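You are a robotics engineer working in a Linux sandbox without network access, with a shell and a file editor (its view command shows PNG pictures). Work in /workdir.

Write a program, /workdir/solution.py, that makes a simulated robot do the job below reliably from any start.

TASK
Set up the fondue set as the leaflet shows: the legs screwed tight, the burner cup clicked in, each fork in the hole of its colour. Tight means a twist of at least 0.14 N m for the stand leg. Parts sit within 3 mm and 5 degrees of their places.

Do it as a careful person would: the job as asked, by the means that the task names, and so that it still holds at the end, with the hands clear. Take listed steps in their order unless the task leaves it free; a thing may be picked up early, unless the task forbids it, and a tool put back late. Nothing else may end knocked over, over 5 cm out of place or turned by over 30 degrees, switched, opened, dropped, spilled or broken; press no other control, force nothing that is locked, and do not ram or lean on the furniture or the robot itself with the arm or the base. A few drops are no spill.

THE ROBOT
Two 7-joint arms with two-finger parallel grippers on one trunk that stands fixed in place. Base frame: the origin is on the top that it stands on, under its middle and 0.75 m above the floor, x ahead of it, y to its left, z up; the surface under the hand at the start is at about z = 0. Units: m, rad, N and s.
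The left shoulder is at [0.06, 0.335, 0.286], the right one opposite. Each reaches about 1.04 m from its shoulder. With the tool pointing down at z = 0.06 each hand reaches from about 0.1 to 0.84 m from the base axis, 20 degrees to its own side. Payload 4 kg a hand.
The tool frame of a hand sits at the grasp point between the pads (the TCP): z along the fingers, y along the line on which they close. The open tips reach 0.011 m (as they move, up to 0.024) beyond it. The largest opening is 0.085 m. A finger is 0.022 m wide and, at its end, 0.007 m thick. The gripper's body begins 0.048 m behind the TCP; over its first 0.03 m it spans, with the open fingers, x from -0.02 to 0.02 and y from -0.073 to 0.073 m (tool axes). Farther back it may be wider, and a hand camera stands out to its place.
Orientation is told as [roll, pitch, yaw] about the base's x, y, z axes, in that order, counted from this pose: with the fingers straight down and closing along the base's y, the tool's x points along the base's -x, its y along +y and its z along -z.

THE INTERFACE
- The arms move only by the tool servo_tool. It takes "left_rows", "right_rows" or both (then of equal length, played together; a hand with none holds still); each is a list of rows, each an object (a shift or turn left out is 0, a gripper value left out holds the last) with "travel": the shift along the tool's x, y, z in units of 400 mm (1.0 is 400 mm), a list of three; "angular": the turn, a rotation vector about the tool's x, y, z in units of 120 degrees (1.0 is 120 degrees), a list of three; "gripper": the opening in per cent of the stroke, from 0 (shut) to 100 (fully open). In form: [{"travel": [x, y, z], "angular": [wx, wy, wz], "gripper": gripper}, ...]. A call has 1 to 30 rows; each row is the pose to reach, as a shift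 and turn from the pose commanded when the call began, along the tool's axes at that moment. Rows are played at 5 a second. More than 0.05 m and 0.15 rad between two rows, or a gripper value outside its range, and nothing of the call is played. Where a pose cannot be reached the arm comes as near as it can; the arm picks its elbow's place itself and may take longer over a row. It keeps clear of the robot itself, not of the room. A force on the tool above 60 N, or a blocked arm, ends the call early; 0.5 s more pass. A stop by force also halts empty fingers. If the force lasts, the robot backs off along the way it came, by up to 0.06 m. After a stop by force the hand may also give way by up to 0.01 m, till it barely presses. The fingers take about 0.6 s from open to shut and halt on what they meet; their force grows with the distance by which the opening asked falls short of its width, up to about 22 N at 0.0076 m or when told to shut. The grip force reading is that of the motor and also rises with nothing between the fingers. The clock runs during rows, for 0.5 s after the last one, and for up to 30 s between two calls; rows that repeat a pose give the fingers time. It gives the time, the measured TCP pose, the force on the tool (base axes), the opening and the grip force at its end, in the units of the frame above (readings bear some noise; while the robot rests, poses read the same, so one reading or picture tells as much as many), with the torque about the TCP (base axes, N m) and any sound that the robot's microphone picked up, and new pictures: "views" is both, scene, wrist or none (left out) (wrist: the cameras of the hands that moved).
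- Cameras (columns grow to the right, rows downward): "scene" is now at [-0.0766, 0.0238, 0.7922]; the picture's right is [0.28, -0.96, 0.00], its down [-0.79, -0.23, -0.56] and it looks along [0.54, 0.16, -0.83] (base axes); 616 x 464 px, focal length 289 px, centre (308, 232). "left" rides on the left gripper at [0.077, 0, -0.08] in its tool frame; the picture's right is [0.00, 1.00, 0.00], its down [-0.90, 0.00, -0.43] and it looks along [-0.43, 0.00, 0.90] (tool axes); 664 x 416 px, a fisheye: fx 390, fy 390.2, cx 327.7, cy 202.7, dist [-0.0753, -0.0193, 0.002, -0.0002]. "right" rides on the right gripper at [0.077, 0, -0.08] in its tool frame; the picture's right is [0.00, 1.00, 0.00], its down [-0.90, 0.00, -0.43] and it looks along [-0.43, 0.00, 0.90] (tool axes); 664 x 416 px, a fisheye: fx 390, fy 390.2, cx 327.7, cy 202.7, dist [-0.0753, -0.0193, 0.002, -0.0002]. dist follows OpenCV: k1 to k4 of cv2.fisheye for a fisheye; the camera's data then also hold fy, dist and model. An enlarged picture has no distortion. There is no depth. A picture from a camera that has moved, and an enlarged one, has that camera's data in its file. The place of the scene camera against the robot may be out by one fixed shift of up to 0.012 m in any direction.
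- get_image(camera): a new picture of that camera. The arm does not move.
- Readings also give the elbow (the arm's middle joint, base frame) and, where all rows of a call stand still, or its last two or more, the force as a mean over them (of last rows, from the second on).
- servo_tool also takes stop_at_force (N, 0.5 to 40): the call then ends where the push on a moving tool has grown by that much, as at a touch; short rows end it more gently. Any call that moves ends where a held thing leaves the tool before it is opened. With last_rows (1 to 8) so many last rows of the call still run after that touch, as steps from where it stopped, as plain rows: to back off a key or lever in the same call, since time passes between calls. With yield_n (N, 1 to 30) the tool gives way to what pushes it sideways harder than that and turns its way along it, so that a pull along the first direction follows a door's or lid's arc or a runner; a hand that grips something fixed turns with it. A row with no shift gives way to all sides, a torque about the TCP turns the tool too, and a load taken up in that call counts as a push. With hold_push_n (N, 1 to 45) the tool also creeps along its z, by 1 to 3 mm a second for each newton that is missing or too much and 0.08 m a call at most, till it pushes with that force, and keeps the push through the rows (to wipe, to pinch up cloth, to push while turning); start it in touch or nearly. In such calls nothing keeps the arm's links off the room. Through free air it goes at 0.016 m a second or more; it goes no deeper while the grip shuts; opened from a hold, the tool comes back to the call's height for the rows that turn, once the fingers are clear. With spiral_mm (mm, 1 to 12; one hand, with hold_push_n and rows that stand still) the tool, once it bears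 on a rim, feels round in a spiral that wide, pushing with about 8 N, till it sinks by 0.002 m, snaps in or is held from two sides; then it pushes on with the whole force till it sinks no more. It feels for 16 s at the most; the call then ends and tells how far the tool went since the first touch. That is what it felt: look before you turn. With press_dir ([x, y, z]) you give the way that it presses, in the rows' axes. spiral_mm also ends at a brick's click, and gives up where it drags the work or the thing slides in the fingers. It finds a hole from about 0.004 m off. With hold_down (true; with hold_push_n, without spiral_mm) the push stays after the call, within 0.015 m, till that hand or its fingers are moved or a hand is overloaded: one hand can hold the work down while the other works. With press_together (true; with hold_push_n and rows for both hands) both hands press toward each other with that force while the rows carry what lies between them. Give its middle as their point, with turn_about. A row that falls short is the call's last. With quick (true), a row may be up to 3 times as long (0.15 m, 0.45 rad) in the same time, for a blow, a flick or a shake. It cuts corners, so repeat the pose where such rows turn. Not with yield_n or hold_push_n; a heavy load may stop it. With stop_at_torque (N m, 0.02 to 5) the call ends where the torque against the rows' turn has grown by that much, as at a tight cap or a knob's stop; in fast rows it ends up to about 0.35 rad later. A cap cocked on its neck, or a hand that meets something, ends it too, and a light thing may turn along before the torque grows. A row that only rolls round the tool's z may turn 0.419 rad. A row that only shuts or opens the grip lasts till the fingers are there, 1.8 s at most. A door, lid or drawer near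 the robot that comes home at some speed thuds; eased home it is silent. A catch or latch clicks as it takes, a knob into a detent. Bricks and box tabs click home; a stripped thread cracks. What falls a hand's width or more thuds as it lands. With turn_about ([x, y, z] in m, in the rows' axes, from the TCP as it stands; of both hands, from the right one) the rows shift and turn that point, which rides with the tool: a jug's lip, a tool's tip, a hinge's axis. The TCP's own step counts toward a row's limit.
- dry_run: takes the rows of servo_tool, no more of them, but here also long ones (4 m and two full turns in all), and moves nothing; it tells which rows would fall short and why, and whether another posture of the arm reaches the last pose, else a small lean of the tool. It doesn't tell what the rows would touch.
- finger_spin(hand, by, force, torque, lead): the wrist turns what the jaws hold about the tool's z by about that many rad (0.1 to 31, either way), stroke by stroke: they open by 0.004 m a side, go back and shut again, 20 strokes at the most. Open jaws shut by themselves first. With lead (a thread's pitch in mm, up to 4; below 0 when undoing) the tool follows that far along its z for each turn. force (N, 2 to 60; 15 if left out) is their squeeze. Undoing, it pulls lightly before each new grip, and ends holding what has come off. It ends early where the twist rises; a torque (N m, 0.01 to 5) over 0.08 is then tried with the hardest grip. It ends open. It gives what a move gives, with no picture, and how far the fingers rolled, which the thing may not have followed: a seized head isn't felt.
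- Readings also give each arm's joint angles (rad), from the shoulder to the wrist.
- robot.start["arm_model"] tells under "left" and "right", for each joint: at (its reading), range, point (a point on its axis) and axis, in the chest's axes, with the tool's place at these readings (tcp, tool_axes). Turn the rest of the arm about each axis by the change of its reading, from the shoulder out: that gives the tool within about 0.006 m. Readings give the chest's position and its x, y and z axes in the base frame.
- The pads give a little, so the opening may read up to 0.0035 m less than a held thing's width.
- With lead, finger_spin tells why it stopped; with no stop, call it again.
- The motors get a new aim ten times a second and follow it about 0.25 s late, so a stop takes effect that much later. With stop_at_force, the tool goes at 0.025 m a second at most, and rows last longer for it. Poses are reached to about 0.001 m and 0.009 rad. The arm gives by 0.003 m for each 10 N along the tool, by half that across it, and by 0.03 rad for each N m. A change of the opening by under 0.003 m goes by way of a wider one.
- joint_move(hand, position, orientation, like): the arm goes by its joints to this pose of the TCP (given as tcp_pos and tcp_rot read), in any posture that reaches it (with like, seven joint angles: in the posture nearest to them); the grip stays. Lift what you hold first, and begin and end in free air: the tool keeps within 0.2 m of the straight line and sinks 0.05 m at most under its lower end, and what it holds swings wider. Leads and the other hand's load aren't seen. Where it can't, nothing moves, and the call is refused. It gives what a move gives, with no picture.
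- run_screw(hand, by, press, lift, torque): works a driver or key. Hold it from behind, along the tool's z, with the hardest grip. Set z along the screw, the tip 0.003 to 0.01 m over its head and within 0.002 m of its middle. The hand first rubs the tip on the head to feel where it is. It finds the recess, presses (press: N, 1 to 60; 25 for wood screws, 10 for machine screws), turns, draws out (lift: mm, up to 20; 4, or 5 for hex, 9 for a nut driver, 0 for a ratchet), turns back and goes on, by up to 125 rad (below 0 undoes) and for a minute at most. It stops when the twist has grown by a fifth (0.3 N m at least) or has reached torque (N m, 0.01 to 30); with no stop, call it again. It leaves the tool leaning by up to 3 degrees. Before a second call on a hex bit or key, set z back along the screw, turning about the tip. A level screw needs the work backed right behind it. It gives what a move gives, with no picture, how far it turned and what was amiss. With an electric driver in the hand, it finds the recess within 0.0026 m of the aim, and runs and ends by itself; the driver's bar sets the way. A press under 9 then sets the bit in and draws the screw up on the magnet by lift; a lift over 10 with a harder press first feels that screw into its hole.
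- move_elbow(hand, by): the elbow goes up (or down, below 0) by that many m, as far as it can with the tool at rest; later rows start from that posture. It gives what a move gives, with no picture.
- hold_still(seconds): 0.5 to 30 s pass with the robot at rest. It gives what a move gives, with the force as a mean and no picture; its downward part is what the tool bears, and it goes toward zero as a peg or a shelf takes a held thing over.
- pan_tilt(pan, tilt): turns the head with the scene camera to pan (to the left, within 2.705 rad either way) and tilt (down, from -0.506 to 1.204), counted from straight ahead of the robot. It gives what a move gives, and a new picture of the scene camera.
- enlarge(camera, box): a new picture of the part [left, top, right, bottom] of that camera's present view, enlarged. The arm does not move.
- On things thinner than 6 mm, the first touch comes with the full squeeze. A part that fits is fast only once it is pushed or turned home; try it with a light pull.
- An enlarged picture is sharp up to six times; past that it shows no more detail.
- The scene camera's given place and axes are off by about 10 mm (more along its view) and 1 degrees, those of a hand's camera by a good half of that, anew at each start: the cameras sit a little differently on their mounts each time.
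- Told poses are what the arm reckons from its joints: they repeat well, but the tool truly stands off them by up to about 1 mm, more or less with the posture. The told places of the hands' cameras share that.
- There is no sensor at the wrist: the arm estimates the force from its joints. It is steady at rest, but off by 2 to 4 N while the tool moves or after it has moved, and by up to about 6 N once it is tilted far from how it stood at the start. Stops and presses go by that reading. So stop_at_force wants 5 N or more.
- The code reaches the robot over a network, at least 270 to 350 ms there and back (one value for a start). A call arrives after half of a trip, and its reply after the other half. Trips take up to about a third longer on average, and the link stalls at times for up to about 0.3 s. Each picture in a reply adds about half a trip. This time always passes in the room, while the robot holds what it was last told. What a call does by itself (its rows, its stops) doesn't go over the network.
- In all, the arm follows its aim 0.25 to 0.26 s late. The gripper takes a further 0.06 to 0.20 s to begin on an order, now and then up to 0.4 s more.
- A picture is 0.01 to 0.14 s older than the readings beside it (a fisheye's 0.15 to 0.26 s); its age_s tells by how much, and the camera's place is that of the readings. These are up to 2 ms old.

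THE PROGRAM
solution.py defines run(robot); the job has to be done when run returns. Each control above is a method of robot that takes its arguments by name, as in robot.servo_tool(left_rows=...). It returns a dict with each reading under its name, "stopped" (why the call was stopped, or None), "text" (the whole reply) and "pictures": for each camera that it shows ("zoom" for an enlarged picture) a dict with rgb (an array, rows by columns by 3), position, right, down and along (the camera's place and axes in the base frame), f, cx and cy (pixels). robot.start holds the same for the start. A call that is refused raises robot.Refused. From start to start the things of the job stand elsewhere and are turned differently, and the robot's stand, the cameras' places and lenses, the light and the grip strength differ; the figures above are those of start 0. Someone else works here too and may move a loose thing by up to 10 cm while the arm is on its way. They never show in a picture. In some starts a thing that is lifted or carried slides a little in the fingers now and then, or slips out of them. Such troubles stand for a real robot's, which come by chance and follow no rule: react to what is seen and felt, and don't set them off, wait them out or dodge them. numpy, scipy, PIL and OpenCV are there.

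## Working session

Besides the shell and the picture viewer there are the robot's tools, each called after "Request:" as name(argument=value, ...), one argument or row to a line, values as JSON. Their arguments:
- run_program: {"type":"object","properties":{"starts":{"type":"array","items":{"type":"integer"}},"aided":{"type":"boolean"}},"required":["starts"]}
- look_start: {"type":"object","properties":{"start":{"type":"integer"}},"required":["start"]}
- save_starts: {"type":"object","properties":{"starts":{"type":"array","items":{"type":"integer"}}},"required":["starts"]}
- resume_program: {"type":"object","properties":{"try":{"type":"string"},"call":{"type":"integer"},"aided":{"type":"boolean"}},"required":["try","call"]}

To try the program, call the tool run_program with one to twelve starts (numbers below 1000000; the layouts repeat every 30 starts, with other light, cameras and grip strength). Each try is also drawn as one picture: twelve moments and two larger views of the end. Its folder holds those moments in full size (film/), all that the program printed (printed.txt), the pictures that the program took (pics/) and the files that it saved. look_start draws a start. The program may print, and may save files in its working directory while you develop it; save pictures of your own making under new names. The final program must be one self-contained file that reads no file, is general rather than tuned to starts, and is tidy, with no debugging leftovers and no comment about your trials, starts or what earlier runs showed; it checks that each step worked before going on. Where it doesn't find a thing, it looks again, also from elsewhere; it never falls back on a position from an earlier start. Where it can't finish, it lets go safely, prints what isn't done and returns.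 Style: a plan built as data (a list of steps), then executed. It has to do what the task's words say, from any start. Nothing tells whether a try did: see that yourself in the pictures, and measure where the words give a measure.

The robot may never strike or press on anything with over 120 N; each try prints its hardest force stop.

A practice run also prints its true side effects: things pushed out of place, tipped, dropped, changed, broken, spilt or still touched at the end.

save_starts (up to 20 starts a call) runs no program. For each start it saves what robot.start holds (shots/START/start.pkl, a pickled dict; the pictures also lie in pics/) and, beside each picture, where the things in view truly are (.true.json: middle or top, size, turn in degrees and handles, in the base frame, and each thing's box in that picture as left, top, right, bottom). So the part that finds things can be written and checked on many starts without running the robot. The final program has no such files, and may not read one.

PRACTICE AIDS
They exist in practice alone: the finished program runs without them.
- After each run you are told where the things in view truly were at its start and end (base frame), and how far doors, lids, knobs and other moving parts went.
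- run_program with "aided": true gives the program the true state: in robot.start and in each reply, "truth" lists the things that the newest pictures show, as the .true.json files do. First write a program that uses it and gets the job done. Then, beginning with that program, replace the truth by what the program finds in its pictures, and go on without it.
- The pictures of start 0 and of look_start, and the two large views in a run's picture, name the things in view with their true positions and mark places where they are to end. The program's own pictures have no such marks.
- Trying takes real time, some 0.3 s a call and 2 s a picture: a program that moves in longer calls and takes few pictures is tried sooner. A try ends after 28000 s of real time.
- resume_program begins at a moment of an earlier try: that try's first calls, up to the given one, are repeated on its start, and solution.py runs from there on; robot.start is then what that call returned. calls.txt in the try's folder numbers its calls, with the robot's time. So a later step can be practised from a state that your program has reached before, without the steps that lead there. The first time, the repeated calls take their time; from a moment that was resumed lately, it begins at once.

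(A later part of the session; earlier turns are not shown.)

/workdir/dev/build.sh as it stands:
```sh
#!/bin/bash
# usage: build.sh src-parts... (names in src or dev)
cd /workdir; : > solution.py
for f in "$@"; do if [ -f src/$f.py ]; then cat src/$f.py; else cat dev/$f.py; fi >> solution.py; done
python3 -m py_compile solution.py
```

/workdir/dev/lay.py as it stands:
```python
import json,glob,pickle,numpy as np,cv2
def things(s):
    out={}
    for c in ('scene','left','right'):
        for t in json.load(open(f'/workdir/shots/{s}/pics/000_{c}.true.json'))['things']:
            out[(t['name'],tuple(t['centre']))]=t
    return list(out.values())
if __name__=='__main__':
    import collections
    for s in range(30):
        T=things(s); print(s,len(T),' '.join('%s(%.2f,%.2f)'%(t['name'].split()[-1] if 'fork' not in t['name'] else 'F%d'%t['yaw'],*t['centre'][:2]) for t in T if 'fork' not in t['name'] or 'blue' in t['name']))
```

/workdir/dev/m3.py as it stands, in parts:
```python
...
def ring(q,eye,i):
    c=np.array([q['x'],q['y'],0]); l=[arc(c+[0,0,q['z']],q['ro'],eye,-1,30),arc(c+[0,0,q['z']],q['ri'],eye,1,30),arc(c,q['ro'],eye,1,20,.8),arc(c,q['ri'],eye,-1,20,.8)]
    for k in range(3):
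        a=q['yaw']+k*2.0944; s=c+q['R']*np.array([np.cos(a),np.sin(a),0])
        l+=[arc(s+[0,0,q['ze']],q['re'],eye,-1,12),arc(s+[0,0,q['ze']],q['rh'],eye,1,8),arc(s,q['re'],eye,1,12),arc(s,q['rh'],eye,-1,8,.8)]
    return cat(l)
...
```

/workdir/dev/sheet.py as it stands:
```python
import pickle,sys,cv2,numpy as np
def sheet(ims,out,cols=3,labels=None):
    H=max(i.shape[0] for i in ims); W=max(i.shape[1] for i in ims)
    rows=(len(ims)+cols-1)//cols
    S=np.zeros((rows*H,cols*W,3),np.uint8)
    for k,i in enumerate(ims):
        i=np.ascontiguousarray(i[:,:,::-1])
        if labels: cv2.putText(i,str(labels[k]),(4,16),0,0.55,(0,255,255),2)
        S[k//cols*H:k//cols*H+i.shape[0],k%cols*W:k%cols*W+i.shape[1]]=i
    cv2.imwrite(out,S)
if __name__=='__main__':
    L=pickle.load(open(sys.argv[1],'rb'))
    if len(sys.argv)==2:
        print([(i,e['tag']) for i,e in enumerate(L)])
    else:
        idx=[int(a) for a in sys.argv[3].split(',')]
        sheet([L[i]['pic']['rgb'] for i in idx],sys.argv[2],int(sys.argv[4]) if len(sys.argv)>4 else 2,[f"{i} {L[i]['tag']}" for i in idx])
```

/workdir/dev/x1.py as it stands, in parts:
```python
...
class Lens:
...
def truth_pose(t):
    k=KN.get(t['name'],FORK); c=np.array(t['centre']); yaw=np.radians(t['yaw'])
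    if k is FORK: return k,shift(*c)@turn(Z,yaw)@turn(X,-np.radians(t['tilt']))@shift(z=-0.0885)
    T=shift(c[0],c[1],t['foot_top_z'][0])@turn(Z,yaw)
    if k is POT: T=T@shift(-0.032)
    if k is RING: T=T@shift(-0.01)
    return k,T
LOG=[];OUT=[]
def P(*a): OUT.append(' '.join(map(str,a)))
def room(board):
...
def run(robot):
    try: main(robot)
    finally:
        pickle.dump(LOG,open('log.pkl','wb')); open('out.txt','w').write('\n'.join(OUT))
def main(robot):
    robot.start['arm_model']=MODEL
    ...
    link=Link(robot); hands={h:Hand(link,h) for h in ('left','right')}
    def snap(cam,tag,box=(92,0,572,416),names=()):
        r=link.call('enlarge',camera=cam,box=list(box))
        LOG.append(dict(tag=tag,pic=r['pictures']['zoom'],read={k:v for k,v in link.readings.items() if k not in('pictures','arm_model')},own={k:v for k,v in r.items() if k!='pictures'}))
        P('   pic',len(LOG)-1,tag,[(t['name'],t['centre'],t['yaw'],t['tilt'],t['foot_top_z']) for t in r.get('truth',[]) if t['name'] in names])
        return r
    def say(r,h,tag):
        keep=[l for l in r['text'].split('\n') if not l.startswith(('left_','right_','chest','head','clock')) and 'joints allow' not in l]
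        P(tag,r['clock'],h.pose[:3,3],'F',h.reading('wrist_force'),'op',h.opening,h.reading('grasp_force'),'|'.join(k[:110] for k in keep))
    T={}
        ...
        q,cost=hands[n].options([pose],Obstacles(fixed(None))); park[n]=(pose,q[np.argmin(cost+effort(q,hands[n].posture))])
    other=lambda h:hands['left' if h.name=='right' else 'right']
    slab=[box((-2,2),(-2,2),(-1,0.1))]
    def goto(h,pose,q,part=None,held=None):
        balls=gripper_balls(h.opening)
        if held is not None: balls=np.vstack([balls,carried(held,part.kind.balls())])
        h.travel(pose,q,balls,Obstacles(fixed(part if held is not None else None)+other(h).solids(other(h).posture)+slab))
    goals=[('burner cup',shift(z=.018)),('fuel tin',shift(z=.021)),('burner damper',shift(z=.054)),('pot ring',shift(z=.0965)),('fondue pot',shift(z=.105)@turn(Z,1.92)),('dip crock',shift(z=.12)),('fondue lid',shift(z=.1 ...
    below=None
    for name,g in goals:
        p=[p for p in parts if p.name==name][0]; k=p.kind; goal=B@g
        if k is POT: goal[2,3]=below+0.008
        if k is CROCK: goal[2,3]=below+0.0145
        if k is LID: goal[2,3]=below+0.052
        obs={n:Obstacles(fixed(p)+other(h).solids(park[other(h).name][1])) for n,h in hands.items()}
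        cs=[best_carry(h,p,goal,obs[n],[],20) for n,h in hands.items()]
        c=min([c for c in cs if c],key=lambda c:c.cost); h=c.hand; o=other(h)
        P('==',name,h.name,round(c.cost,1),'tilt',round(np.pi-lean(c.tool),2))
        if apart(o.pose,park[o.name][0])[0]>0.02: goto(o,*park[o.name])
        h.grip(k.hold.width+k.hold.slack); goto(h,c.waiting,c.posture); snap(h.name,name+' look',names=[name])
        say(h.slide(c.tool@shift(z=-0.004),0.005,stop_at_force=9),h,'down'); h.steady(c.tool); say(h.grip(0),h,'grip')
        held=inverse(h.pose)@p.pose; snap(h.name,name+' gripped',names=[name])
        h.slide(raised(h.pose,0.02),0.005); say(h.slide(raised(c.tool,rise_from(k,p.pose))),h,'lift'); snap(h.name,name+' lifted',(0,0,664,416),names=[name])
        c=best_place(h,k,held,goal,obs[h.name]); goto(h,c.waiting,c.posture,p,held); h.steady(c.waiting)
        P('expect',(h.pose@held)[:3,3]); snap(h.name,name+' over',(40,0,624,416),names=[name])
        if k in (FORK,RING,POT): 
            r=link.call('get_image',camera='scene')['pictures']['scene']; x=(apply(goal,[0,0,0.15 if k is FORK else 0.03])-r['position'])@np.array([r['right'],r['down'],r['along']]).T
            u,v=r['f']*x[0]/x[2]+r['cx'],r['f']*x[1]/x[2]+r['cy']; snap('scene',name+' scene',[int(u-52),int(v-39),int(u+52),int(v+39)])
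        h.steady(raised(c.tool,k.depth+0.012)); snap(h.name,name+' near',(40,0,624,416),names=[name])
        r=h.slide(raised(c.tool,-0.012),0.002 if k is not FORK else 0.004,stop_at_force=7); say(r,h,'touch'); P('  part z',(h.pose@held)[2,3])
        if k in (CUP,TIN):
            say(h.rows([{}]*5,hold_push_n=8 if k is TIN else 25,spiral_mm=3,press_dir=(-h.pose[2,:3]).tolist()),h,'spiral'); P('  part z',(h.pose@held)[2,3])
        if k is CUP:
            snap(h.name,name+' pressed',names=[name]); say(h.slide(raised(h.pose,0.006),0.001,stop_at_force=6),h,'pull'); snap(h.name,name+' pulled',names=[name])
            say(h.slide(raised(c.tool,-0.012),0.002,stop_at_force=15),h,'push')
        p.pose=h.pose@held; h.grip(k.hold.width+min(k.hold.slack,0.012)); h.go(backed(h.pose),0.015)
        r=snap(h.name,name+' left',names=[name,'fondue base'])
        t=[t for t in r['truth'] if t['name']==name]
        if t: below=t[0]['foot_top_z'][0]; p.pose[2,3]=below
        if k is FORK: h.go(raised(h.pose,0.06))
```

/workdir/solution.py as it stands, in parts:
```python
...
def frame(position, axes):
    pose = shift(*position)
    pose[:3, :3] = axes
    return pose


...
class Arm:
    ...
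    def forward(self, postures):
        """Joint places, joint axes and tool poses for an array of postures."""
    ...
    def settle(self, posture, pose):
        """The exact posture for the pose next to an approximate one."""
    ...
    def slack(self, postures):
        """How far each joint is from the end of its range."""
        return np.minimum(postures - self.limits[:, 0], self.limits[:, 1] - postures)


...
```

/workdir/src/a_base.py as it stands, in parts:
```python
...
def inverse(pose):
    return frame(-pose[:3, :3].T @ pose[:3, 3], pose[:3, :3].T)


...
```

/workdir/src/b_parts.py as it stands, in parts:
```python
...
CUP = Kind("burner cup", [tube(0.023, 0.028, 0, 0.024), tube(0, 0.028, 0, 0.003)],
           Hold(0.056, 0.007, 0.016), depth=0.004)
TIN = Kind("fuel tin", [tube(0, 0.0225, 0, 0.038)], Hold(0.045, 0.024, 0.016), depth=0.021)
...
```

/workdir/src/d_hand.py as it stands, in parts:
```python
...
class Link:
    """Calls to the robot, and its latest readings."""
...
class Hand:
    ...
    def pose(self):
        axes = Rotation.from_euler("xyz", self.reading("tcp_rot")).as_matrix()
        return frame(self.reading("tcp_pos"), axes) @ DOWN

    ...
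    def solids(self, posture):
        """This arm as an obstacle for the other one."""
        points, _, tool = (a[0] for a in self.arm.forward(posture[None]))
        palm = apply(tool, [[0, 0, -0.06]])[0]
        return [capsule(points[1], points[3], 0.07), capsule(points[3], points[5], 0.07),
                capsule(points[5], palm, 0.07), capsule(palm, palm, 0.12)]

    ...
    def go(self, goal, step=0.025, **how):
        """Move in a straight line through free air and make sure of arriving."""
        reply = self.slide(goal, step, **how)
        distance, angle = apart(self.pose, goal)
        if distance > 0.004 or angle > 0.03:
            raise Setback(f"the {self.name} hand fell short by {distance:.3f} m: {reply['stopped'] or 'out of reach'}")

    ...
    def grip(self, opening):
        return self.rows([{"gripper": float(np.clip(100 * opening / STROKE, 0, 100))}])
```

```bash
cd /workdir && sed -i 's/capsule(palm, palm, 0.12)\]/Solid(shift(*palm), (0, 0, 0), skin=0.12)]/' src/d_hand.py && cat > dev/mock.py <<'E'
import pickle,numpy as np,copy
from scipy.spatial.transform import Rotation
class Mock:
    class Refused(Exception): pass
    def __init__(s,G,start,truth=()):
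        s.G=G; s.start=start; s.r={k:v for k,v in start.items()}; s.truth=list(truth); s.t=0; s.n=0
        s.arms={h:G['Arm'](start['arm_model'][h],np.array([0,0,.2858])) for h in ('left','right')}
        s.q={h:np.array(start[h+'_joint angles']) for h in s.arms}; s.op={h:start[h+'_opening'] for h in s.arms}
    def tool(s,h): return s.arms[h].forward(s.q[h][None])[2][0]
    def reply(s,stopped=None,text=''):
        r=dict(s.r); r.pop('arm_model',None); s.n+=1; s.t+=0.85
        for h in s.arms:
            T=s.tool(h); r[h+'_tcp_pos']=T[:3,3].tolist(); r[h+'_tcp_rot']=Rotation.from_matrix((T@s.G['DOWN'])[:3,:3]).as_euler('xyz').tolist(); r[h+'_joint angles']=s.q[h].tolist(); r[h+'_opening']=s.op[h]
        r.update(stopped=stopped,text=text,clock=round(s.t,1)); return r
    def servo_tool(s,left_rows=None,right_rows=None,**k):
        text=''
        for h,rows in (('left',left_rows),('right',right_rows)):
            if not rows: continue
            assert len(rows)<=30; T=s.tool(h); last=np.zeros(6)
            for row in rows:
                v=np.r_[np.array(row.get('travel',[0,0,0]))*.4,np.array(row.get('angular',[0,0,0]))*2.0944]
                assert np.linalg.norm((v-last)[:3])<=0.05 and np.linalg.norm((v-last)[3:])<=0.42
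                s.t+=max(0.2,np.linalg.norm((v-last)[:3])/0.025 if 'stop_at_force' in k else 0); last=v
                q=s.arms[h].settle(s.q[h],T@s.G['twist'](v))
                if s.arms[h].slack(q).min()<0: text='out of reach'; break
                s.q[h]=q
                if 'gripper' in row: s.op[h]=row['gripper']*.00085; s.t+=0.5
        return s.reply(text=text)
    def joint_move(s,hand,position,orientation,like):
        T=s.G['frame'](position,Rotation.from_euler('xyz',orientation).as_matrix())@s.G['DOWN']
        q=s.arms[hand].settle(np.array(like),T); s.t+=0.8+np.abs(q-s.q[hand]).max()/0.33; s.q[hand]=q; return s.reply()
    def pic(s,cam):
        p=dict(rgb=np.zeros((8,8,3),np.uint8),position=np.array([0,0,.8]),right=np.array([0,-1.,0]),down=np.array([-1.,0,0]),along=np.array([0,0,-1.]),f=300,cx=300,cy=200)
        s.t+=2.5; return dict(stopped=None,text='',pictures={cam:p},truth=s.truth)
    def get_image(s,camera): return s.pic(camera)
    def enlarge(s,camera,box): return s.pic('zoom')
    def pan_tilt(s,pan,tilt): r=s.reply(); r.update(s.pic('scene')); return r
    def finger_spin(s,**k): s.t+=120; return s.reply('the twist at the wrist rose to the torque asked for')
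E
dev/build.sh a_base b_parts d_hand e_plan model3 x1; mkdir -p /tmp/w && cd /tmp/w && python3 - <<'E'
import sys,time; sys.path.insert(0,'/workdir/dev')
from mock import *; from lay import things
G={'__name__':'x'}; import runpy; G=runpy.run_path('/workdir/solution.py')
st=pickle.load(open('/workdir/shots/3/start.pkl','rb')); st.update(pickle.load(open('/workdir/runs/010_start3/calls.pkl','rb'))[-1][3])
T=things(3); L=iter([[.361,-.094],[.474,-.158],[.361,-.224]])
for t in T:
    if 'leg' in t['name']: t['centre']=next(L)+[.065]; t['foot_top_z']=[.018,.111]
m=Mock(G,st,T); t=time.time()
try: G['run'](m)
finally: print(time.time()-t,m.t,m.n); print('\n'.join(l for l in open('out.txt').read().split('\n') if l.startswith(('==','lift'))))
E
```

```text
9.544942140579224 609.9313798426558 158
== burner cup right 2.9 tilt 0.2
lift 45.5 [ 0.2853 -0.4279  0.1686] F [-0.1  1.   0.4] op 0.0 0.0 
== fuel tin left 2.7 tilt 0.2
lift 120.4 [ 0.1917 -0.3618  0.1875] F [0.2 0.  0.9] op 0.0 0.0 
== burner damper right 1.6 tilt 0.0
lift 188.8 [ 0.43   -0.709   0.1628] F [-0.1  1.   0.4] op 0.0 0.0 
== pot ring right 0.9 tilt 0.0
lift 242.1 [0.2822 0.1146 0.1665] F [-0.1  1.   0.4] op 0.0 0.0 
== fondue pot left 1.1 tilt 0.08
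lift 305.2 [0.3994 0.0714 0.2044] F [0.2 0.  0.9] op 0.0 0.0 
== dip crock right 2.2 tilt 0.0
lift 371.8 [0.1877 0.1878 0.2086] F [-0.1  1.   0.4] op 0.0 0.0 
== fondue lid right 2.5 tilt 0.2
lift 431.4 [ 0.1211 -0.5311  0.1836] F [-0.1  1.   0.4] op 0.0 0.0 
== red fondue fork right 3.7 tilt 0.2
lift 492.1 [ 0.4918 -0.5032  0.1624] F [-0.1  1.   0.4] op 0.0 0.0 
== yellow fondue fork right 5.7 tilt 0.2
lift 567.4 [ 0.4898 -0.4072  0.1624] F [-0.1  1.   0.4] op 0.0 0.0 
```

Request:
resume_program(
  try="010_start3",
  call=80,
  aided=true,
)

```text
start 3: the program crashed; ended at 519 s after 67 calls; force stops 0; side effects: none; picture: runs/013_start3/film.png
truly, at the start (base frame, m): red fondue fork middle [0.448, -0.504, 0.022], turned -89.0 degrees; yellow fondue fork middle [0.446, -0.408, 0.022], turned -89.0 degrees; green fondue fork middle [0.449, -0.568, 0.022], turned -89.0 degrees; blue fondue fork middle [0.447, -0.472, 0.022], turned -89.0 degrees; white fondue fork middle [0.447, -0.44, 0.022], turned -89.0 degrees; purple fondue fork middle [0.448, -0.536, 0.022], turned -89.0 degrees; fuel tin middle [0.19, -0.364, 0.019], turned -53.0 degrees; burner damper middle [0.43, -0.709, 0.009], turned -1.0 degrees; pot ring middle [0.287, 0.062, 0.008], turned -85.0 degrees; fondue pot middle [0.456, 0.081, 0.031], turned 82.0 degrees; dip crock middle [0.208, 0.238, 0.029], turned 23.0 degrees; fondue lid middle [0.12, -0.528, 0.019], turned 34.0 degrees; stand leg middle [0.137, 0.001, 0.047], turned 54.0 degrees; stand leg middle [0.172, -0.127, 0.047], turned 77.0 degrees; stand leg middle [0.204, -0.231, 0.047], turned -90.0 degrees; burner cup middle [0.283, -0.427, 0.012], turned 39.0 degrees
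truly, at the end (base frame, m): red fondue fork middle [0.448, -0.504, 0.022], turned -89.0 degrees; yellow fondue fork middle [0.446, -0.408, 0.022], turned -89.0 degrees; green fondue fork middle [0.449, -0.568, 0.022], turned -89.0 degrees; blue fondue fork middle [0.447, -0.472, 0.022], turned -89.0 degrees; white fondue fork middle [0.447, -0.44, 0.022], turned -89.0 degrees; purple fondue fork middle [0.448, -0.536, 0.022], turned -89.0 degrees; fuel tin middle [0.156, -0.423, 0.019], turned -61.0 degrees; burner damper middle [0.43, -0.709, 0.009], turned -1.0 degrees; pot ring middle [0.287, 0.062, 0.008], turned -85.0 degrees; fondue pot middle [0.456, 0.081, 0.031], turned 82.0 degrees; dip crock middle [0.208, 0.238, 0.029], turned 23.0 degrees; fondue lid middle [0.12, -0.528, 0.019], turned 34.0 degrees; stand leg middle [0.361, -0.094, 0.065], turned 63.0 degrees; stand leg middle [0.473, -0.159, 0.065], turned -169.0 degrees; stand leg middle [0.361, -0.224, 0.065], turned -73.0 degrees; burner cup middle [0.398, -0.159, 0.03], turned 44.0 degrees
Traceback (most recent call last):
  File "solution.py", line 666, in run
    try: main(robot)
         ~~~~^^^^^^^
  File "solution.py", line 726, in main
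    p.pose=h.pose@held; h.grip(k.hold.width+min(k.hold.slack,0.012)); h.go(backed(h.pose),0.015)
                                                                      ~~~~^^^^^^^^^^^^^^^^^^^^^^
  File "solution.py", line 528, in go
    raise Setback(f"the {self.name} hand fell short by {distance:.3f} m: {reply['stopped'] or 'out of reach'}")
<run_path>.Setback: the left hand fell short by 0.009 m: out of reach
```

```bash
cd /workdir; cut -c1-260 runs/013_start3/out.txt | sed 's/stopped in row/STOP/; s/the force on the tool changed by as much as was asked; the commanded pose.*//'
```

```text
[[ 0.361 -0.094  0.018]
 [ 0.474 -0.158  0.018]
 [ 0.361 -0.224  0.018]] []
B [ 0.3987 -0.1587  0.018 ] 0.0044329097208307315
== burner cup right 2.9 tilt 0.2
   pic 0 burner cup look [('burner cup', [0.283, -0.427, 0.012], 39.0, 0, [0.0, 0.024])]
down 401.6 [ 0.2854 -0.4281  0.0325] F [ 0.4 -1.   0.1] op 0.072 0.1 
grip 406.6 [ 0.2843 -0.4276  0.0286] F [0.1 0.1 0.3] op 0.0556 32.6 
   pic 1 burner cup gripped [('burner cup', [0.282, -0.427, 0.012], 39.0, 0, [0.0, 0.024])]
lift 411.0 [ 0.2844 -0.4276  0.1692] F [ 0.1  0.7 -2.3] op 0.0556 32.4 
   pic 2 burner cup lifted [('burner cup', [0.282, -0.427, 0.152], 39.0, 0, [0.14, 0.164])]
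expect [ 0.3996 -0.1588  0.141 ]
   pic 3 burner cup over [('burner cup', [0.398, -0.158, 0.153], 45.0, 0, [0.141, 0.165])]
   pic 4 burner cup near [('burner cup', [0.398, -0.158, 0.046], 46.0, 0, [0.034, 0.058])]
touch 427.3 [ 0.4008 -0.1599  0.0466] F [ 3.5 -1.9 -1.9] op 0.0556 32.2 heard: snap|STOP 11 (right hand): 
  part z 0.017998585617986743
spiral 434.6 [ 0.4004 -0.1623  0.0456] F [ 2.3 -1.4  0. ] op 0.0552 32.8 the right tool went since the first touch: [-0.0004, -0.0025, -0.0011]|STOP 5 (right hand): it sank and bears again, or is held from two sides; the commanded pose is now t
  part z 0.017007566550355874
   pic 5 burner cup pressed [('burner cup', [0.398, -0.161, 0.03], 45.0, 0, [0.018, 0.042])]
pull 436.6 [ 0.4002 -0.1624  0.0465] F [ 1.4 -1.2  1.9] op 0.0552 31.7 heard: pop|STOP 4 (right hand): 
   pic 6 burner cup pulled [('burner cup', [0.398, -0.161, 0.031], 45.0, 0, [0.019, 0.043])]
push 439.1 [ 0.4004 -0.1622  0.0453] F [ 1.4 -1.3  0.4] op 0.0552 32.3 heard: snap|STOP 6 (right hand): 
   pic 7 burner cup left [('burner cup', [0.398, -0.161, 0.03], 44.0, 0, [0.018, 0.042])]
== fuel tin left 3.5 tilt 0.38
   pic 8 fuel tin look [('fuel tin', [0.19, -0.364, 0.019], -53.0, 0, [0.0, 0.038])]
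down 468.0 [ 0.1936 -0.3589  0.0511] F [ 1.3  0.4 -0.3] op 0.0608 0.0 
grip 473.1 [ 0.1936 -0.36    0.0478] F [ 0.8  0.8 -0.1] op 0.0 24.8 
   pic 9 fuel tin gripped [('fuel tin', [0.156, -0.423, 0.019], -61.0, 0, [0.0, 0.038])]
lift 477.3 [ 0.1939 -0.3595  0.1867] F [ 0.4 -0.2  0.1] op 0.0 24.7 
   pic 10 fuel tin lifted [('fuel tin', [0.156, -0.423, 0.019], -61.0, 0, [0.0, 0.038])]
expect [ 0.3987 -0.1589  0.1396]
   pic 11 fuel tin over [('fuel tin', [0.156, -0.423, 0.019], -61.0, 0, [0.0, 0.038])]
   pic 12 fuel tin near [('fuel tin', [0.156, -0.423, 0.019], -61.0, 0, [0.0, 0.038])]
touch 495.7 [ 0.3992 -0.1534  0.0575] F [ 0.1  1.8 -0.5] op 0.0 24.5 
  part z 0.009719572838186051
spiral 513.5 [ 0.4012 -0.1547  0.0477] F [-2.7  5.   7.8] op 0.0 23.1 the left tool went since the first touch: [0.0025, -0.001, -0.0001]
  part z -9.84024270005851e-05
```

```bash
cd /workdir
python3 dev/sheet.py runs/013_start3/log.pkl v/a.png 0,2,3,4,7,9 3; python3 - <<'E'
import cv2
a=cv2.imread('/workdir/v/a.png'); cv2.imwrite('/workdir/v/a.png',cv2.resize(a,None,fx=0.75,fy=0.75,interpolation=cv2.INTER_AREA))
import pickle
L=pickle.load(open('/workdir/runs/013_start3/log.pkl','rb'))
for i in (0,2,3): print({k:v for k,v in L[i]['pic'].items() if k in('f','cx','cy')},L[i]['pic']['rgb'].shape)
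print(L[12]['read']['left_joint angles'],L[12]['read']['left_tcp_rot'],L[11]['read']['left_joint angles'])
E
```

```text
{'f': 363.2, 'cx': 322.0, 'cy': 321.0} (664, 664, 3)
{'f': 154.8, 'cx': 331.8, 'cy': 331.8} (664, 664, 3)
{'f': 247.1, 'cx': 320.2, 'cy': 321.5} (664, 664, 3)
[0.808, 0.707, -0.031, 1.625, -0.433, 0.569, -2.054] [0.005, -0.375, -1.577] [0.838, 0.581, 0.016, 1.532, -0.372, 0.777, -2.157]
```

View /workdir/v/a.png

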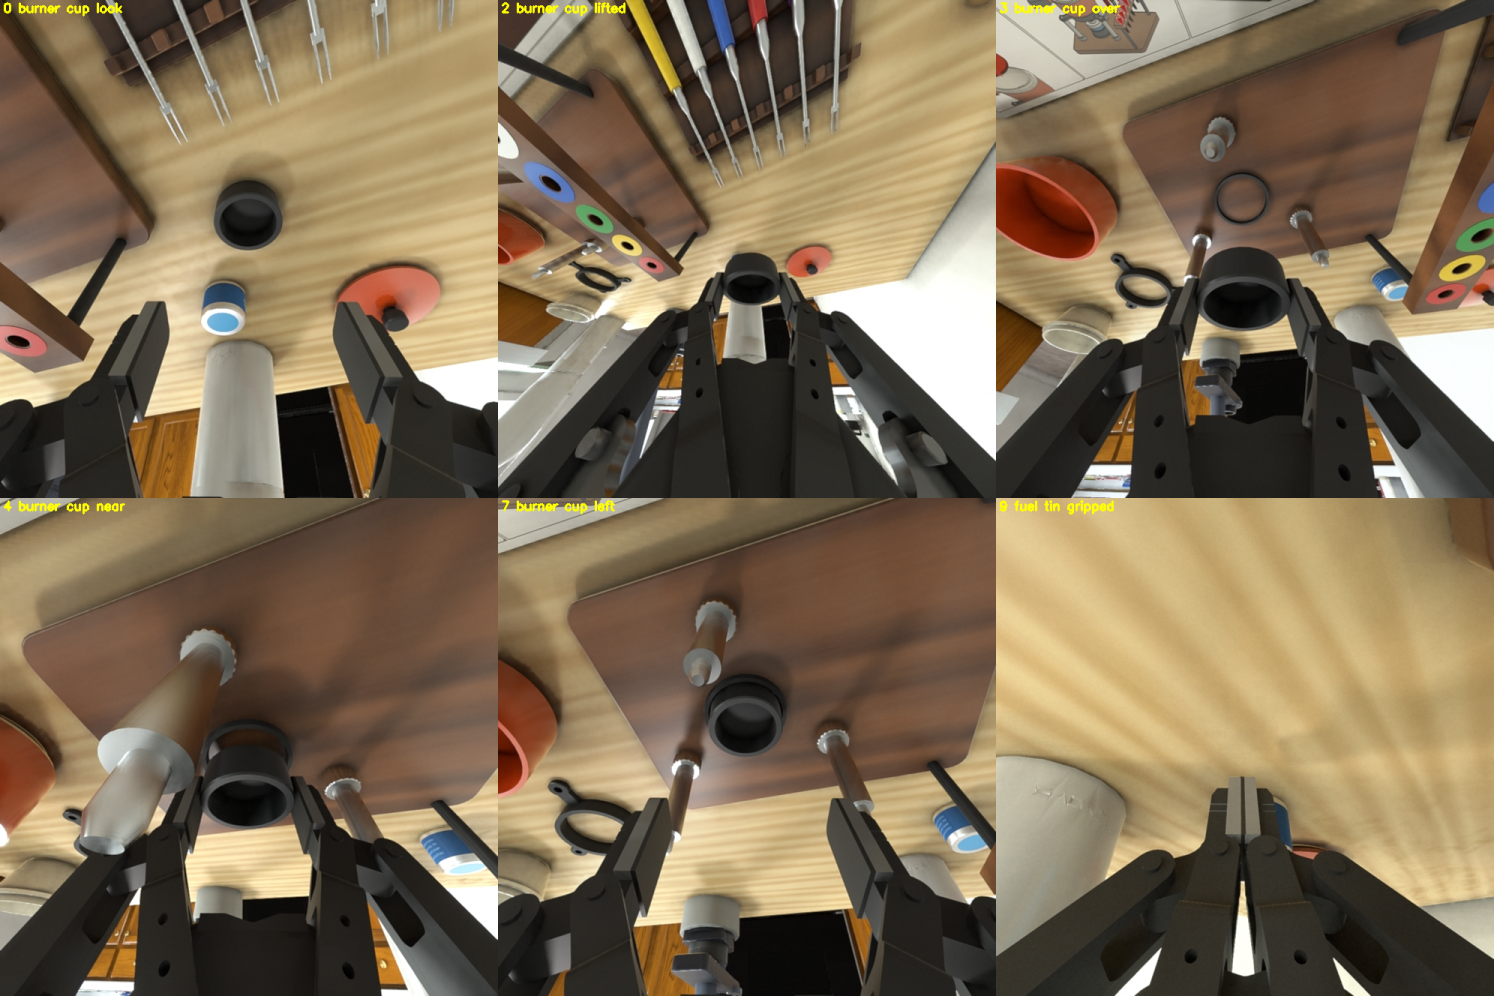

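```bash
cd /workdir && sed -i "s/{reply\['stopped'\] or 'out of reach'}/{reply['stopped'] or 'no stop'}/" src/d_hand.py && cat > dev/logger.py <<'E'
import pickle, time, os
np.set_printoptions(precision=4,suppress=True,linewidth=220)
_OUT=open('out.txt','w',buffering=1); _LOG=open('calls.pk','wb'); _N=[0]; TRUTH={}
def P(*a): print(*a,file=_OUT)
_call=Link.call
def _logged(self,control,**k):
    _N[0]+=1
    try: r=_call(self,control,**k)
    except Setback as e: P(' #',_N[0],'REFUSED',str(e)[:200]); raise
    rec={a:v for a,v in r.items() if a not in('pictures','arm_model')}
    rec['cams']={c:{a:v for a,v in p.items() if a!='rgb'} for c,p in r.get('pictures',{}).items()}
    pickle.dump((_N[0],control,k,rec),_LOG); _LOG.flush()
    if 'truth' in r: TRUTH['now']=r['truth']
    keep=[l.replace('the force on the tool changed by as much as was asked','force').split('; the commanded')[0][:150] for l in r['text'].split('\n') if l and not l.startswith(('left_','right_','chest','head','clock')) and 'joints allow' not in l and ' times' not in l]
    if keep and control not in('get_image','enlarge'): P(' #',_N[0],control,r.get('clock'),' | '.join(keep))
    return r
Link.call=_logged
E
python3 - <<'E'
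s=open('/workdir/dev/x1.py').read()
s=s.replace("LOG=[];OUT=[]\ndef P(*a): OUT.append(' '.join(map(str,a)))","LOG=[]")
s=s.replace("; open('out.txt','w').write('\\n'.join(OUT))","")
s=s.replace(",'|'.join(k[:110] for k in keep))",")")
s=s.replace("    for name,g in goals:\n","    while goals:\n        name,g=goals.pop(0)\n")
s=s.replace("        held=inverse(h.pose)@p.pose;","""        if h.opening<0.001:
            h.grip(k.hold.width+k.hold.slack); h.go(c.waiting)
            t=[t for t in snap(h.name,'again',(0,0,664,416),names=[name])['truth'] if t['name']==name][0]; p.pose=truth_pose(t)[1]; goals.insert(0,(name,g)); continue
        held=inverse(h.pose)@p.pose;""")
s=s.replace("if k in (CUP,TIN):","if k is TIN and (h.pose@held)[2,3]>0.03:")
a=s.index("        if k is CUP:"); b=s.index("        p.pose=h.pose@held")
s=s[:a]+s[b:]
s=s.replace("box=(92,0,572,416)","box=(92,160,572,260)").replace("(40,0,624,416)","(60,160,604,260)").replace("' lifted',(0,0,664,416)","' lifted',(60,200,604,300)")
open('/workdir/dev/x1.py','w').write(s)
E
dev/build.sh a_base b_parts d_hand e_plan model3 logger x1
```

```text
(no output)
```

Request:
resume_program(
  try="010_start3",
  call=80,
  aided=true,
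)

```text
start 3: the program crashed; ended at 584 s after 111 calls; force stops 0; side effects: fondue ring is still touched; picture: runs/014_start3/film.png
truly, at the start (base frame, m): red fondue fork middle [0.448, -0.504, 0.022], turned -89.0 degrees; yellow fondue fork middle [0.446, -0.408, 0.022], turned -89.0 degrees; green fondue fork middle [0.449, -0.568, 0.022], turned -89.0 degrees; blue fondue fork middle [0.447, -0.472, 0.022], turned -89.0 degrees; white fondue fork middle [0.447, -0.44, 0.022], turned -89.0 degrees; purple fondue fork middle [0.448, -0.536, 0.022], turned -89.0 degrees; fuel tin middle [0.19, -0.364, 0.019], turned -53.0 degrees; burner damper middle [0.43, -0.709, 0.009], turned -1.0 degrees; pot ring middle [0.287, 0.062, 0.008], turned -85.0 degrees; fondue pot middle [0.456, 0.081, 0.031], turned 82.0 degrees; dip crock middle [0.208, 0.238, 0.029], turned 23.0 degrees; fondue lid middle [0.12, -0.528, 0.019], turned 34.0 degrees; stand leg middle [0.137, 0.001, 0.047], turned 54.0 degrees; stand leg middle [0.172, -0.127, 0.047], turned 77.0 degrees; stand leg middle [0.204, -0.231, 0.047], turned -90.0 degrees; burner cup middle [0.283, -0.427, 0.012], turned 39.0 degrees
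truly, at the end (base frame, m): yellow fondue fork middle [0.446, -0.408, 0.022], turned -89.0 degrees; blue fondue fork middle [0.447, -0.472, 0.022], turned -89.0 degrees; white fondue fork middle [0.447, -0.44, 0.022], turned -89.0 degrees; fuel tin middle [0.399, -0.159, 0.041], turned 104.0 degrees; burner damper middle [0.4, -0.158, 0.062], turned 90.0 degrees; pot ring middle [0.287, 0.062, 0.008], turned -85.0 degrees; fondue pot middle [0.456, 0.081, 0.031], turned 82.0 degrees; dip crock middle [0.208, 0.238, 0.029], turned 23.0 degrees; fondue lid middle [0.12, -0.528, 0.019], turned 34.0 degrees; stand leg middle [0.361, -0.094, 0.065], turned 63.0 degrees; stand leg middle [0.474, -0.158, 0.065], turned -169.0 degrees; stand leg middle [0.361, -0.224, 0.065], turned -73.0 degrees; burner cup middle [0.399, -0.159, 0.03], turned 45.0 degrees; tea towel middle [0.398, 0.702, 0.163], its own corners [[0.231, 0.816, 0.161], [0.233, 0.811, 0.163], [0.24, 0.812, 0.164], [0.244, 0.812, 0.166]], 27% lying open; fondue base middle [0.399, -0.201, 0.064], turned -90.0 degrees; leaflet middle [0.635, -0.156, 0.133], turned -91.0 degrees
Traceback (most recent call last):
  File "solution.py", line 682, in run
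    try: main(robot)
         ~~~~^^^^^^^
  File "solution.py", line 728, in main
    say(h.slide(c.tool@shift(z=-0.004),0.005,stop_at_force=9),h,'down'); h.steady(c.tool); say(h.grip(0),h,'grip')
                                                                         ~~~~~~~~^^^^^^^^
  File "solution.py", line 532, in steady
    self.go(goal)
    ~~~~~~~^^^^^^
  File "solution.py", line 528, in go
    raise Setback(f"the {self.name} hand fell short by {distance:.3f} m: {reply['stopped'] or 'no stop'}")
<run_path>.Setback: the right hand fell short by 0.013 m: no stop
```

```bash
cd /workdir; cut -c1-230 runs/014_start3/out.txt | tail -n +5 | sed "s/('[a-z ]*', //"
```

```text
== burner cup right 2.9 tilt 0.2
   pic 0 burner cup look [[0.283, -0.427, 0.012], 39.0, 0, [0.0, 0.024])]
down 401.8 [ 0.2857 -0.4286  0.0322] F [ 0.  -1.2  0.8] op 0.072 0.1
grip 406.7 [ 0.2845 -0.428   0.0291] F [-0.5  0.2  0.8] op 0.0556 32.6
   pic 1 burner cup gripped [[0.282, -0.427, 0.012], 39.0, 0, [0.0, 0.024])]
lift 410.9 [ 0.2846 -0.427   0.1696] F [ 0.2  0.6 -2.6] op 0.0556 32.3
   pic 2 burner cup lifted [[0.283, -0.426, 0.152], 39.0, 0, [0.14, 0.164])]
expect [ 0.399  -0.1589  0.1394]
   pic 3 burner cup over [[0.398, -0.159, 0.152], 45.0, 0, [0.14, 0.164])]
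   pic 4 burner cup near [[0.398, -0.159, 0.046], 45.0, 0, [0.034, 0.058])]
 # 28 servo_tool 427.2 heard: snap | stopped in row 10 (right hand): force
touch 427.2 [ 0.4008 -0.1597  0.047 ] F [ 1.4 -1.2 -2.1] op 0.0556 32.4
  part z 0.0179
   pic 5 burner cup left [[0.399, -0.159, 0.03], 45.0, 0, [0.018, 0.042])]
== fuel tin left 3.5 tilt 0.38
   pic 6 fuel tin look [[0.19, -0.364, 0.019], -53.0, 0, [0.0, 0.038])]
down 454.7 [ 0.1947 -0.3591  0.0517] F [ 1.  -0.5  0.4] op 0.0608 0.1
grip 459.6 [ 0.1929 -0.3593  0.0481] F [ 1.2 -0.3  0.8] op 0.0 24.6
   pic 7 again [[0.156, -0.423, 0.019], -61.0, 0, [0.0, 0.038])]
== fuel tin right 4.1 tilt 0.55
   pic 8 fuel tin look [[0.156, -0.423, 0.019], -61.0, 0, [0.0, 0.038])]
down 485.8 [ 0.1643 -0.4283  0.0512] F [ 1.1 -1.4  0.8] op 0.0612 0.0
grip 491.1 [ 0.1635 -0.4266  0.0485] F [ 1.4 -0.7  2.4] op 0.0444 32.5
   pic 9 fuel tin gripped [[0.156, -0.422, 0.019], -62.0, 0, [0.0, 0.038])]
lift 495.2 [ 0.1623 -0.4266  0.1878] F [ 0.3 -0.5 -0.9] op 0.0444 32.2
   pic 10 fuel tin lifted [[0.155, -0.422, 0.158], -62.0, 0, [0.139, 0.177])]
expect [ 0.398  -0.1586  0.1403]
   pic 11 fuel tin over [[0.398, -0.159, 0.159], 105.0, 0, [0.14, 0.178])]
   pic 12 fuel tin near [[0.399, -0.16, 0.073], 105.0, 0, [0.054, 0.092])]
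 # 73 servo_tool 516.2 stopped in row 20 (right hand): force
touch 516.2 [ 0.3928 -0.1535  0.0706] F [-0.7  0.1  0.5] op 0.0444 32.6
  part z 0.022084912732619928
   pic 13 fuel tin left [[0.399, -0.159, 0.041], 104.0, 0, [0.022, 0.06])]
== burner damper right 2.4 tilt 0.0
   pic 14 burner damper look [[0.43, -0.709, 0.009], -1.0, 0, [0.0, 0.018])]
down 539.6 [ 0.4304 -0.7093  0.0267] F [1.5 1.5 0.2] op 0.0685 0.0
grip 544.7 [ 0.4307 -0.709   0.023 ] F [0.5 1.3 3.5] op 0.0519 33.0
   pic 15 burner damper gripped [[0.431, -0.71, 0.009], -1.0, 0, [0.0, 0.018])]
lift 548.9 [ 0.4299 -0.7095  0.1621] F [ 0.7 -0.9 -1.3] op 0.0519 32.9
   pic 16 burner damper lifted [[0.43, -0.71, 0.149], -1.0, 0, [0.14, 0.158])]
expect [ 0.3988 -0.1587  0.1403]
   pic 17 burner damper over [[0.399, -0.158, 0.149], 90.0, 0, [0.14, 0.158])]
   pic 18 burner damper near [[0.4, -0.158, 0.081], 90.0, 0, [0.072, 0.09])]
 # 103 servo_tool 568.1 stopped in row 13 (right hand): force
touch 568.1 [ 0.3991 -0.158   0.0768] F [-0.1  0.   2.3] op 0.0519 32.5
  part z 0.05380305968945345
   pic 19 burner damper left [[0.4, -0.158, 0.062], 90.0, 0, [0.053, 0.071])]
== pot ring right 0.9 tilt 0.0
   pic 20 pot ring look [[0.287, 0.062, 0.008], -85.0, 0, [0.0, 0.016])]
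 # 110 servo_tool 582.8 stopped in row 24 (right hand): force
down 582.8 [0.283  0.115  0.0393] F [0.3 0.4 1.6] op 0.0239 0.0
```

```bash
cd /workdir
sed -i 's/if k is RING: T=T@shift(-0.01)/if k is RING: T=T@turn(Z,np.pi\/2)@shift(-0.0185)/' dev/x1.py dev/t1.py && sed -i 's/^    below=None/    below=None; goals=goals[3:]/' dev/x1.py && dev/build.sh a_base b_parts d_hand e_plan model3 logger x1
```

```text
(no output)
```

Request:
resume_program(
  try="010_start3",
  call=80,
  aided=true,
)

```text
start 3: the program ran to its end; ended at 675 s after 174 calls; force stops 0; side effects: none; picture: runs/015_start3/film.png
truly, at the start (base frame, m): red fondue fork middle [0.448, -0.504, 0.022], turned -89.0 degrees; yellow fondue fork middle [0.446, -0.408, 0.022], turned -89.0 degrees; green fondue fork middle [0.449, -0.568, 0.022], turned -89.0 degrees; blue fondue fork middle [0.447, -0.472, 0.022], turned -89.0 degrees; white fondue fork middle [0.447, -0.44, 0.022], turned -89.0 degrees; purple fondue fork middle [0.448, -0.536, 0.022], turned -89.0 degrees; fuel tin middle [0.19, -0.364, 0.019], turned -53.0 degrees; burner damper middle [0.43, -0.709, 0.009], turned -1.0 degrees; pot ring middle [0.287, 0.062, 0.008], turned -85.0 degrees; fondue pot middle [0.456, 0.081, 0.031], turned 82.0 degrees; dip crock middle [0.208, 0.238, 0.029], turned 23.0 degrees; fondue lid middle [0.12, -0.528, 0.019], turned 34.0 degrees; stand leg middle [0.137, 0.001, 0.047], turned 54.0 degrees; stand leg middle [0.172, -0.127, 0.047], turned 77.0 degrees; stand leg middle [0.204, -0.231, 0.047], turned -90.0 degrees; burner cup middle [0.283, -0.427, 0.012], turned 39.0 degrees
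truly, at the end (base frame, m): red fondue fork middle [0.321, -0.313, 0.115], turned 32.0 degrees; yellow fondue fork middle [0.353, -0.314, 0.115], turned 30.0 degrees; green fondue fork middle [0.449, -0.568, 0.022], turned -89.0 degrees; blue fondue fork middle [0.447, -0.472, 0.022], turned -89.0 degrees; white fondue fork middle [0.447, -0.44, 0.022], turned -89.0 degrees; purple fondue fork middle [0.448, -0.536, 0.022], turned -89.0 degrees; fuel tin middle [0.19, -0.364, 0.019], turned -53.0 degrees; burner damper middle [0.43, -0.709, 0.009], turned -1.0 degrees; pot ring middle [0.417, -0.16, 0.106], turned -90.0 degrees; fondue pot middle [0.39, -0.128, 0.136], turned 104.0 degrees; dip crock middle [0.398, -0.158, 0.149], turned -60.0 degrees; fondue lid middle [0.399, -0.158, 0.191], turned 30.0 degrees; stand leg middle [0.361, -0.094, 0.065], turned 63.0 degrees; stand leg middle [0.474, -0.158, 0.065], turned -169.0 degrees; stand leg middle [0.361, -0.224, 0.065], turned -73.0 degrees; burner cup middle [0.283, -0.427, 0.012], turned 39.0 degrees
```

```bash
cd /workdir; cut -c1-230 runs/015_start3/out.txt | tail -n +5 | sed "s/('[a-z ]*', //"
```

```text
== pot ring right 1.1 tilt 0.0
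   pic 0 pot ring look [[0.287, 0.062, 0.008], -85.0, 0, [0.0, 0.016])]
down 400.6 [0.2932 0.0251 0.0303] F [-0.1  0.7  1.3] op 0.0248 0.0
grip 405.2 [0.2927 0.0257 0.0263] F [-0.2 -0.4  1.3] op 0.0071 32.6
   pic 1 pot ring gripped [[0.285, 0.065, 0.008], -86.0, 0, [0.0, 0.016])]
lift 409.2 [0.2933 0.0253 0.1667] F [ 0.  -0.4 -3.2] op 0.0071 32.8
   pic 2 pot ring lifted [[0.286, 0.064, 0.148], -86.0, 0, [0.139, 0.156])]
expect [ 0.3986 -0.1586  0.1462]
   pic 3 pot ring over [[0.416, -0.156, 0.154], -90.0, 0, [0.145, 0.163])]
   pic 4 pot ring scene []
   pic 5 pot ring near [[0.416, -0.156, 0.131], -90.0, 1, [0.122, 0.14])]
 # 28 servo_tool 421.8 stopped in row 10 (right hand): force
touch 421.8 [ 0.4203 -0.1952  0.1371] F [ 0.6 -1.6 -1.4] op 0.0071 33.1
  part z 0.11084226657600962
   pic 6 pot ring left [[0.417, -0.157, 0.113], -91.0, 6, [0.098, 0.129])]
== fondue pot right 1.0 tilt 0.08
   pic 7 fondue pot look [[0.456, 0.081, 0.031], 82.0, 0, [0.0, 0.061])]
down 437.3 [ 0.4297 -0.0029  0.068 ] F [ 0.6 -0.2  0.3] op 0.0237 0.0
grip 441.9 [ 0.4298 -0.0027  0.0652] F [-0.6 -0.2 -0.6] op 0.0048 30.5
   pic 8 fondue pot gripped [[0.456, 0.081, 0.031], 81.0, 0, [0.0, 0.061])]
lift 446.1 [ 0.4289 -0.0041  0.2045] F [-1.2 -0.3 -3.6] op 0.0048 31.6
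   pic 9 fondue pot lifted [[0.455, 0.08, 0.168], 81.0, 1, [0.136, 0.2])]
expect [ 0.3999 -0.1591  0.1483]
   pic 10 fondue pot over [[0.389, -0.13, 0.177], 109.0, 1, [0.144, 0.21])]
   pic 11 fondue pot scene []
   pic 12 fondue pot near [[0.387, -0.129, 0.157], 109.0, 3, [0.122, 0.192])]
 # 55 servo_tool 460.8 stopped in row 5 (right hand): force
touch 460.8 [ 0.4054 -0.2157  0.1891] F [ 0.4 -0.4 -0.3] op 0.0048 30.8
  part z 0.12418240042556587
   pic 13 fondue pot left [[0.39, -0.129, 0.136], 106.0, 0, [0.105, 0.166])]
== dip crock right 1.9 tilt 0.0
   pic 14 dip crock look [[0.208, 0.238, 0.029], 23.0, 0, [0.0, 0.058])]
down 476.7 [0.2298 0.1882 0.073 ] F [ 0.7 -0.5  0.9] op 0.026 0.1
grip 481.3 [0.2294 0.188  0.0684] F [0.4 0.8 1.1] op 0.0108 32.4
   pic 15 dip crock gripped [[0.208, 0.238, 0.029], 23.0, 0, [0.0, 0.058])]
lift 485.5 [0.229  0.1873 0.2085] F [ 0.4 -1.2 -1.6] op 0.0104 32.7
   pic 16 dip crock lifted [[0.208, 0.237, 0.169], 23.0, 0, [0.139, 0.198])]
expect [ 0.3981 -0.1587  0.2002]
   pic 17 dip crock over [[0.398, -0.158, 0.228], -60.0, 0, [0.199, 0.258])]
   pic 18 dip crock near [[0.398, -0.158, 0.207], -60.0, 0, [0.178, 0.236])]
 # 81 servo_tool 504.7 stopped in row 2 (right hand): force
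touch 504.7 [ 0.3513 -0.1861  0.189 ] F [ 0.8  0.5 -1. ] op 0.0104 32.7
  part z 0.12049147942774201
   pic 19 dip crock left [[0.398, -0.158, 0.149], -60.0, 0, [0.12, 0.178])]
== fondue lid right 2.4 tilt 0.2
   pic 20 fondue lid look [[0.12, -0.528, 0.019], 34.0, 0, [0.0, 0.037])]
down 524.3 [ 0.1216 -0.5316  0.0469] F [0.7 0.4 0.9] op 0.044 0.1
grip 529.8 [ 0.1211 -0.5313  0.044 ] F [-0.6  0.7 -0.7] op 0.0237 32.4
   pic 21 fondue lid gripped [[0.12, -0.528, 0.019], 34.0, 0, [0.0, 0.037])]
lift 534.3 [ 0.1208 -0.5305  0.1841] F [ 0.4 -0.6 -2.3] op 0.0237 32.7
   pic 22 fondue lid lifted [[0.12, -0.527, 0.158], 34.0, 0, [0.139, 0.177])]
expect [ 0.3981 -0.1588  0.2124]
   pic 23 fondue lid over [[0.398, -0.158, 0.232], 30.0, 0, [0.213, 0.251])]
   pic 24 fondue lid near [[0.399, -0.158, 0.209], 30.0, 1, [0.19, 0.228])]
 # 109 servo_tool 554.1 stopped in row 13 (right hand): force
touch 554.1 [ 0.3998 -0.1624  0.216 ] F [ 0.1 -0.6  2.3] op 0.0237 32.9
  part z 0.1720106328160515
   pic 25 fondue lid left [[0.399, -0.158, 0.191], 30.0, 0, [0.172, 0.209])]
== red fondue fork right 3.8 tilt 0.2
   pic 26 red fondue fork look [[0.448, -0.504, 0.022], -89.0, 90, [0.016, 0.028])]
down 573.9 [ 0.4922 -0.5031  0.0428] F [-0.3  0.4  0.8] op 0.0204 0.1
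grip 578.6 [ 0.4922 -0.5029  0.0381] F [-0.9  1.1  0.9] op 0.0132 32.6
   pic 27 red fondue fork gripped [[0.448, -0.504, 0.022], -89.0, 90, [0.015, 0.029])]
lift 582.8 [ 0.4906 -0.504   0.1625] F [0.5 0.1 0.4] op 0.0132 32.8
   pic 28 red fondue fork lifted [[0.446, -0.505, 0.146], -89.0, 90, [0.138, 0.153])]
expect [ 0.3224 -0.3149  0.162 ]
   pic 29 red fondue fork over [[0.322, -0.314, 0.25], 32.0, 0, [0.161, 0.339])]
   pic 30 red fondue fork scene []
   pic 31 red fondue fork near [[0.322, -0.313, 0.228], 32.0, 1, [0.139, 0.316])]
 # 138 servo_tool 609.5 stopped in row 30 (right hand): force
touch 609.5 [ 0.3289 -0.328   0.1589] F [ 3.3 -1.9  0.7] op 0.0132 32.8
  part z 0.026290860683150424
   pic 32 red fondue fork left [[0.321, -0.313, 0.115], 32.0, 0, [0.026, 0.203])]
== yellow fondue fork right 5.5 tilt 0.2
   pic 33 yellow fondue fork look [[0.446, -0.408, 0.022], -89.0, 90, [0.016, 0.028])]
down 632.1 [ 0.4906 -0.4077  0.0421] F [ 0.6 -0.7 -0.6] op 0.0196 0.1
grip 636.7 [ 0.4896 -0.4079  0.0394] F [-0.1  0.1  0.4] op 0.0132 32.8
   pic 34 yellow fondue fork gripped [[0.446, -0.408, 0.022], -89.0, 90, [0.015, 0.029])]
lift 641.0 [ 0.489  -0.407   0.1627] F [-0.6 -0.5 -0.9] op 0.0132 32.9
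   pic 35 yellow fondue fork lifted [[0.446, -0.408, 0.145], -89.0, 90, [0.139, 0.152])]
expect [ 0.3531 -0.3142  0.1635]
   pic 36 yellow fondue fork over [[0.353, -0.313, 0.252], 29.0, 0, [0.163, 0.341])]
   pic 37 yellow fondue fork scene []
   pic 38 yellow fondue fork near [[0.353, -0.314, 0.228], 28.0, 1, [0.14, 0.317])]
 # 170 servo_tool 669.3 stopped in row 28 (right hand): force
touch 669.3 [ 0.3622 -0.3283  0.1714] F [ 1.6 -2.8 -0.8] op 0.0132 32.9
  part z 0.03931192201270589
   pic 39 yellow fondue fork left [[0.353, -0.314, 0.115], 30.0, 0, [0.026, 0.203])]
```

```bash
cd /workdir
cat > dev/sh.py <<'E'
import sys,pickle,cv2; sys.path.insert(0,'/workdir/dev')
from sheet import sheet
ims=[];lab=[]
for a in sys.argv[3:]:
    f,idx=a.split(':'); L=pickle.load(open(f'/workdir/runs/{f}/log.pkl','rb'))
    for i in idx.split(','):
        im=L[int(i)]['pic']['rgb']; s=int(sys.argv[2])/im.shape[1]; ims.append(cv2.resize(im,None,fx=s,fy=s,interpolation=cv2.INTER_AREA)); lab.append(i+' '+L[int(i)]['tag'])
sheet(ims,'/workdir/v/a.png',int(sys.argv[1]),lab)
E
python3 dev/sh.py 4 470 014_start3:11,17,19 015_start3:3,5,10,17,23,25,29,30,37
```

```text
(no output)
```

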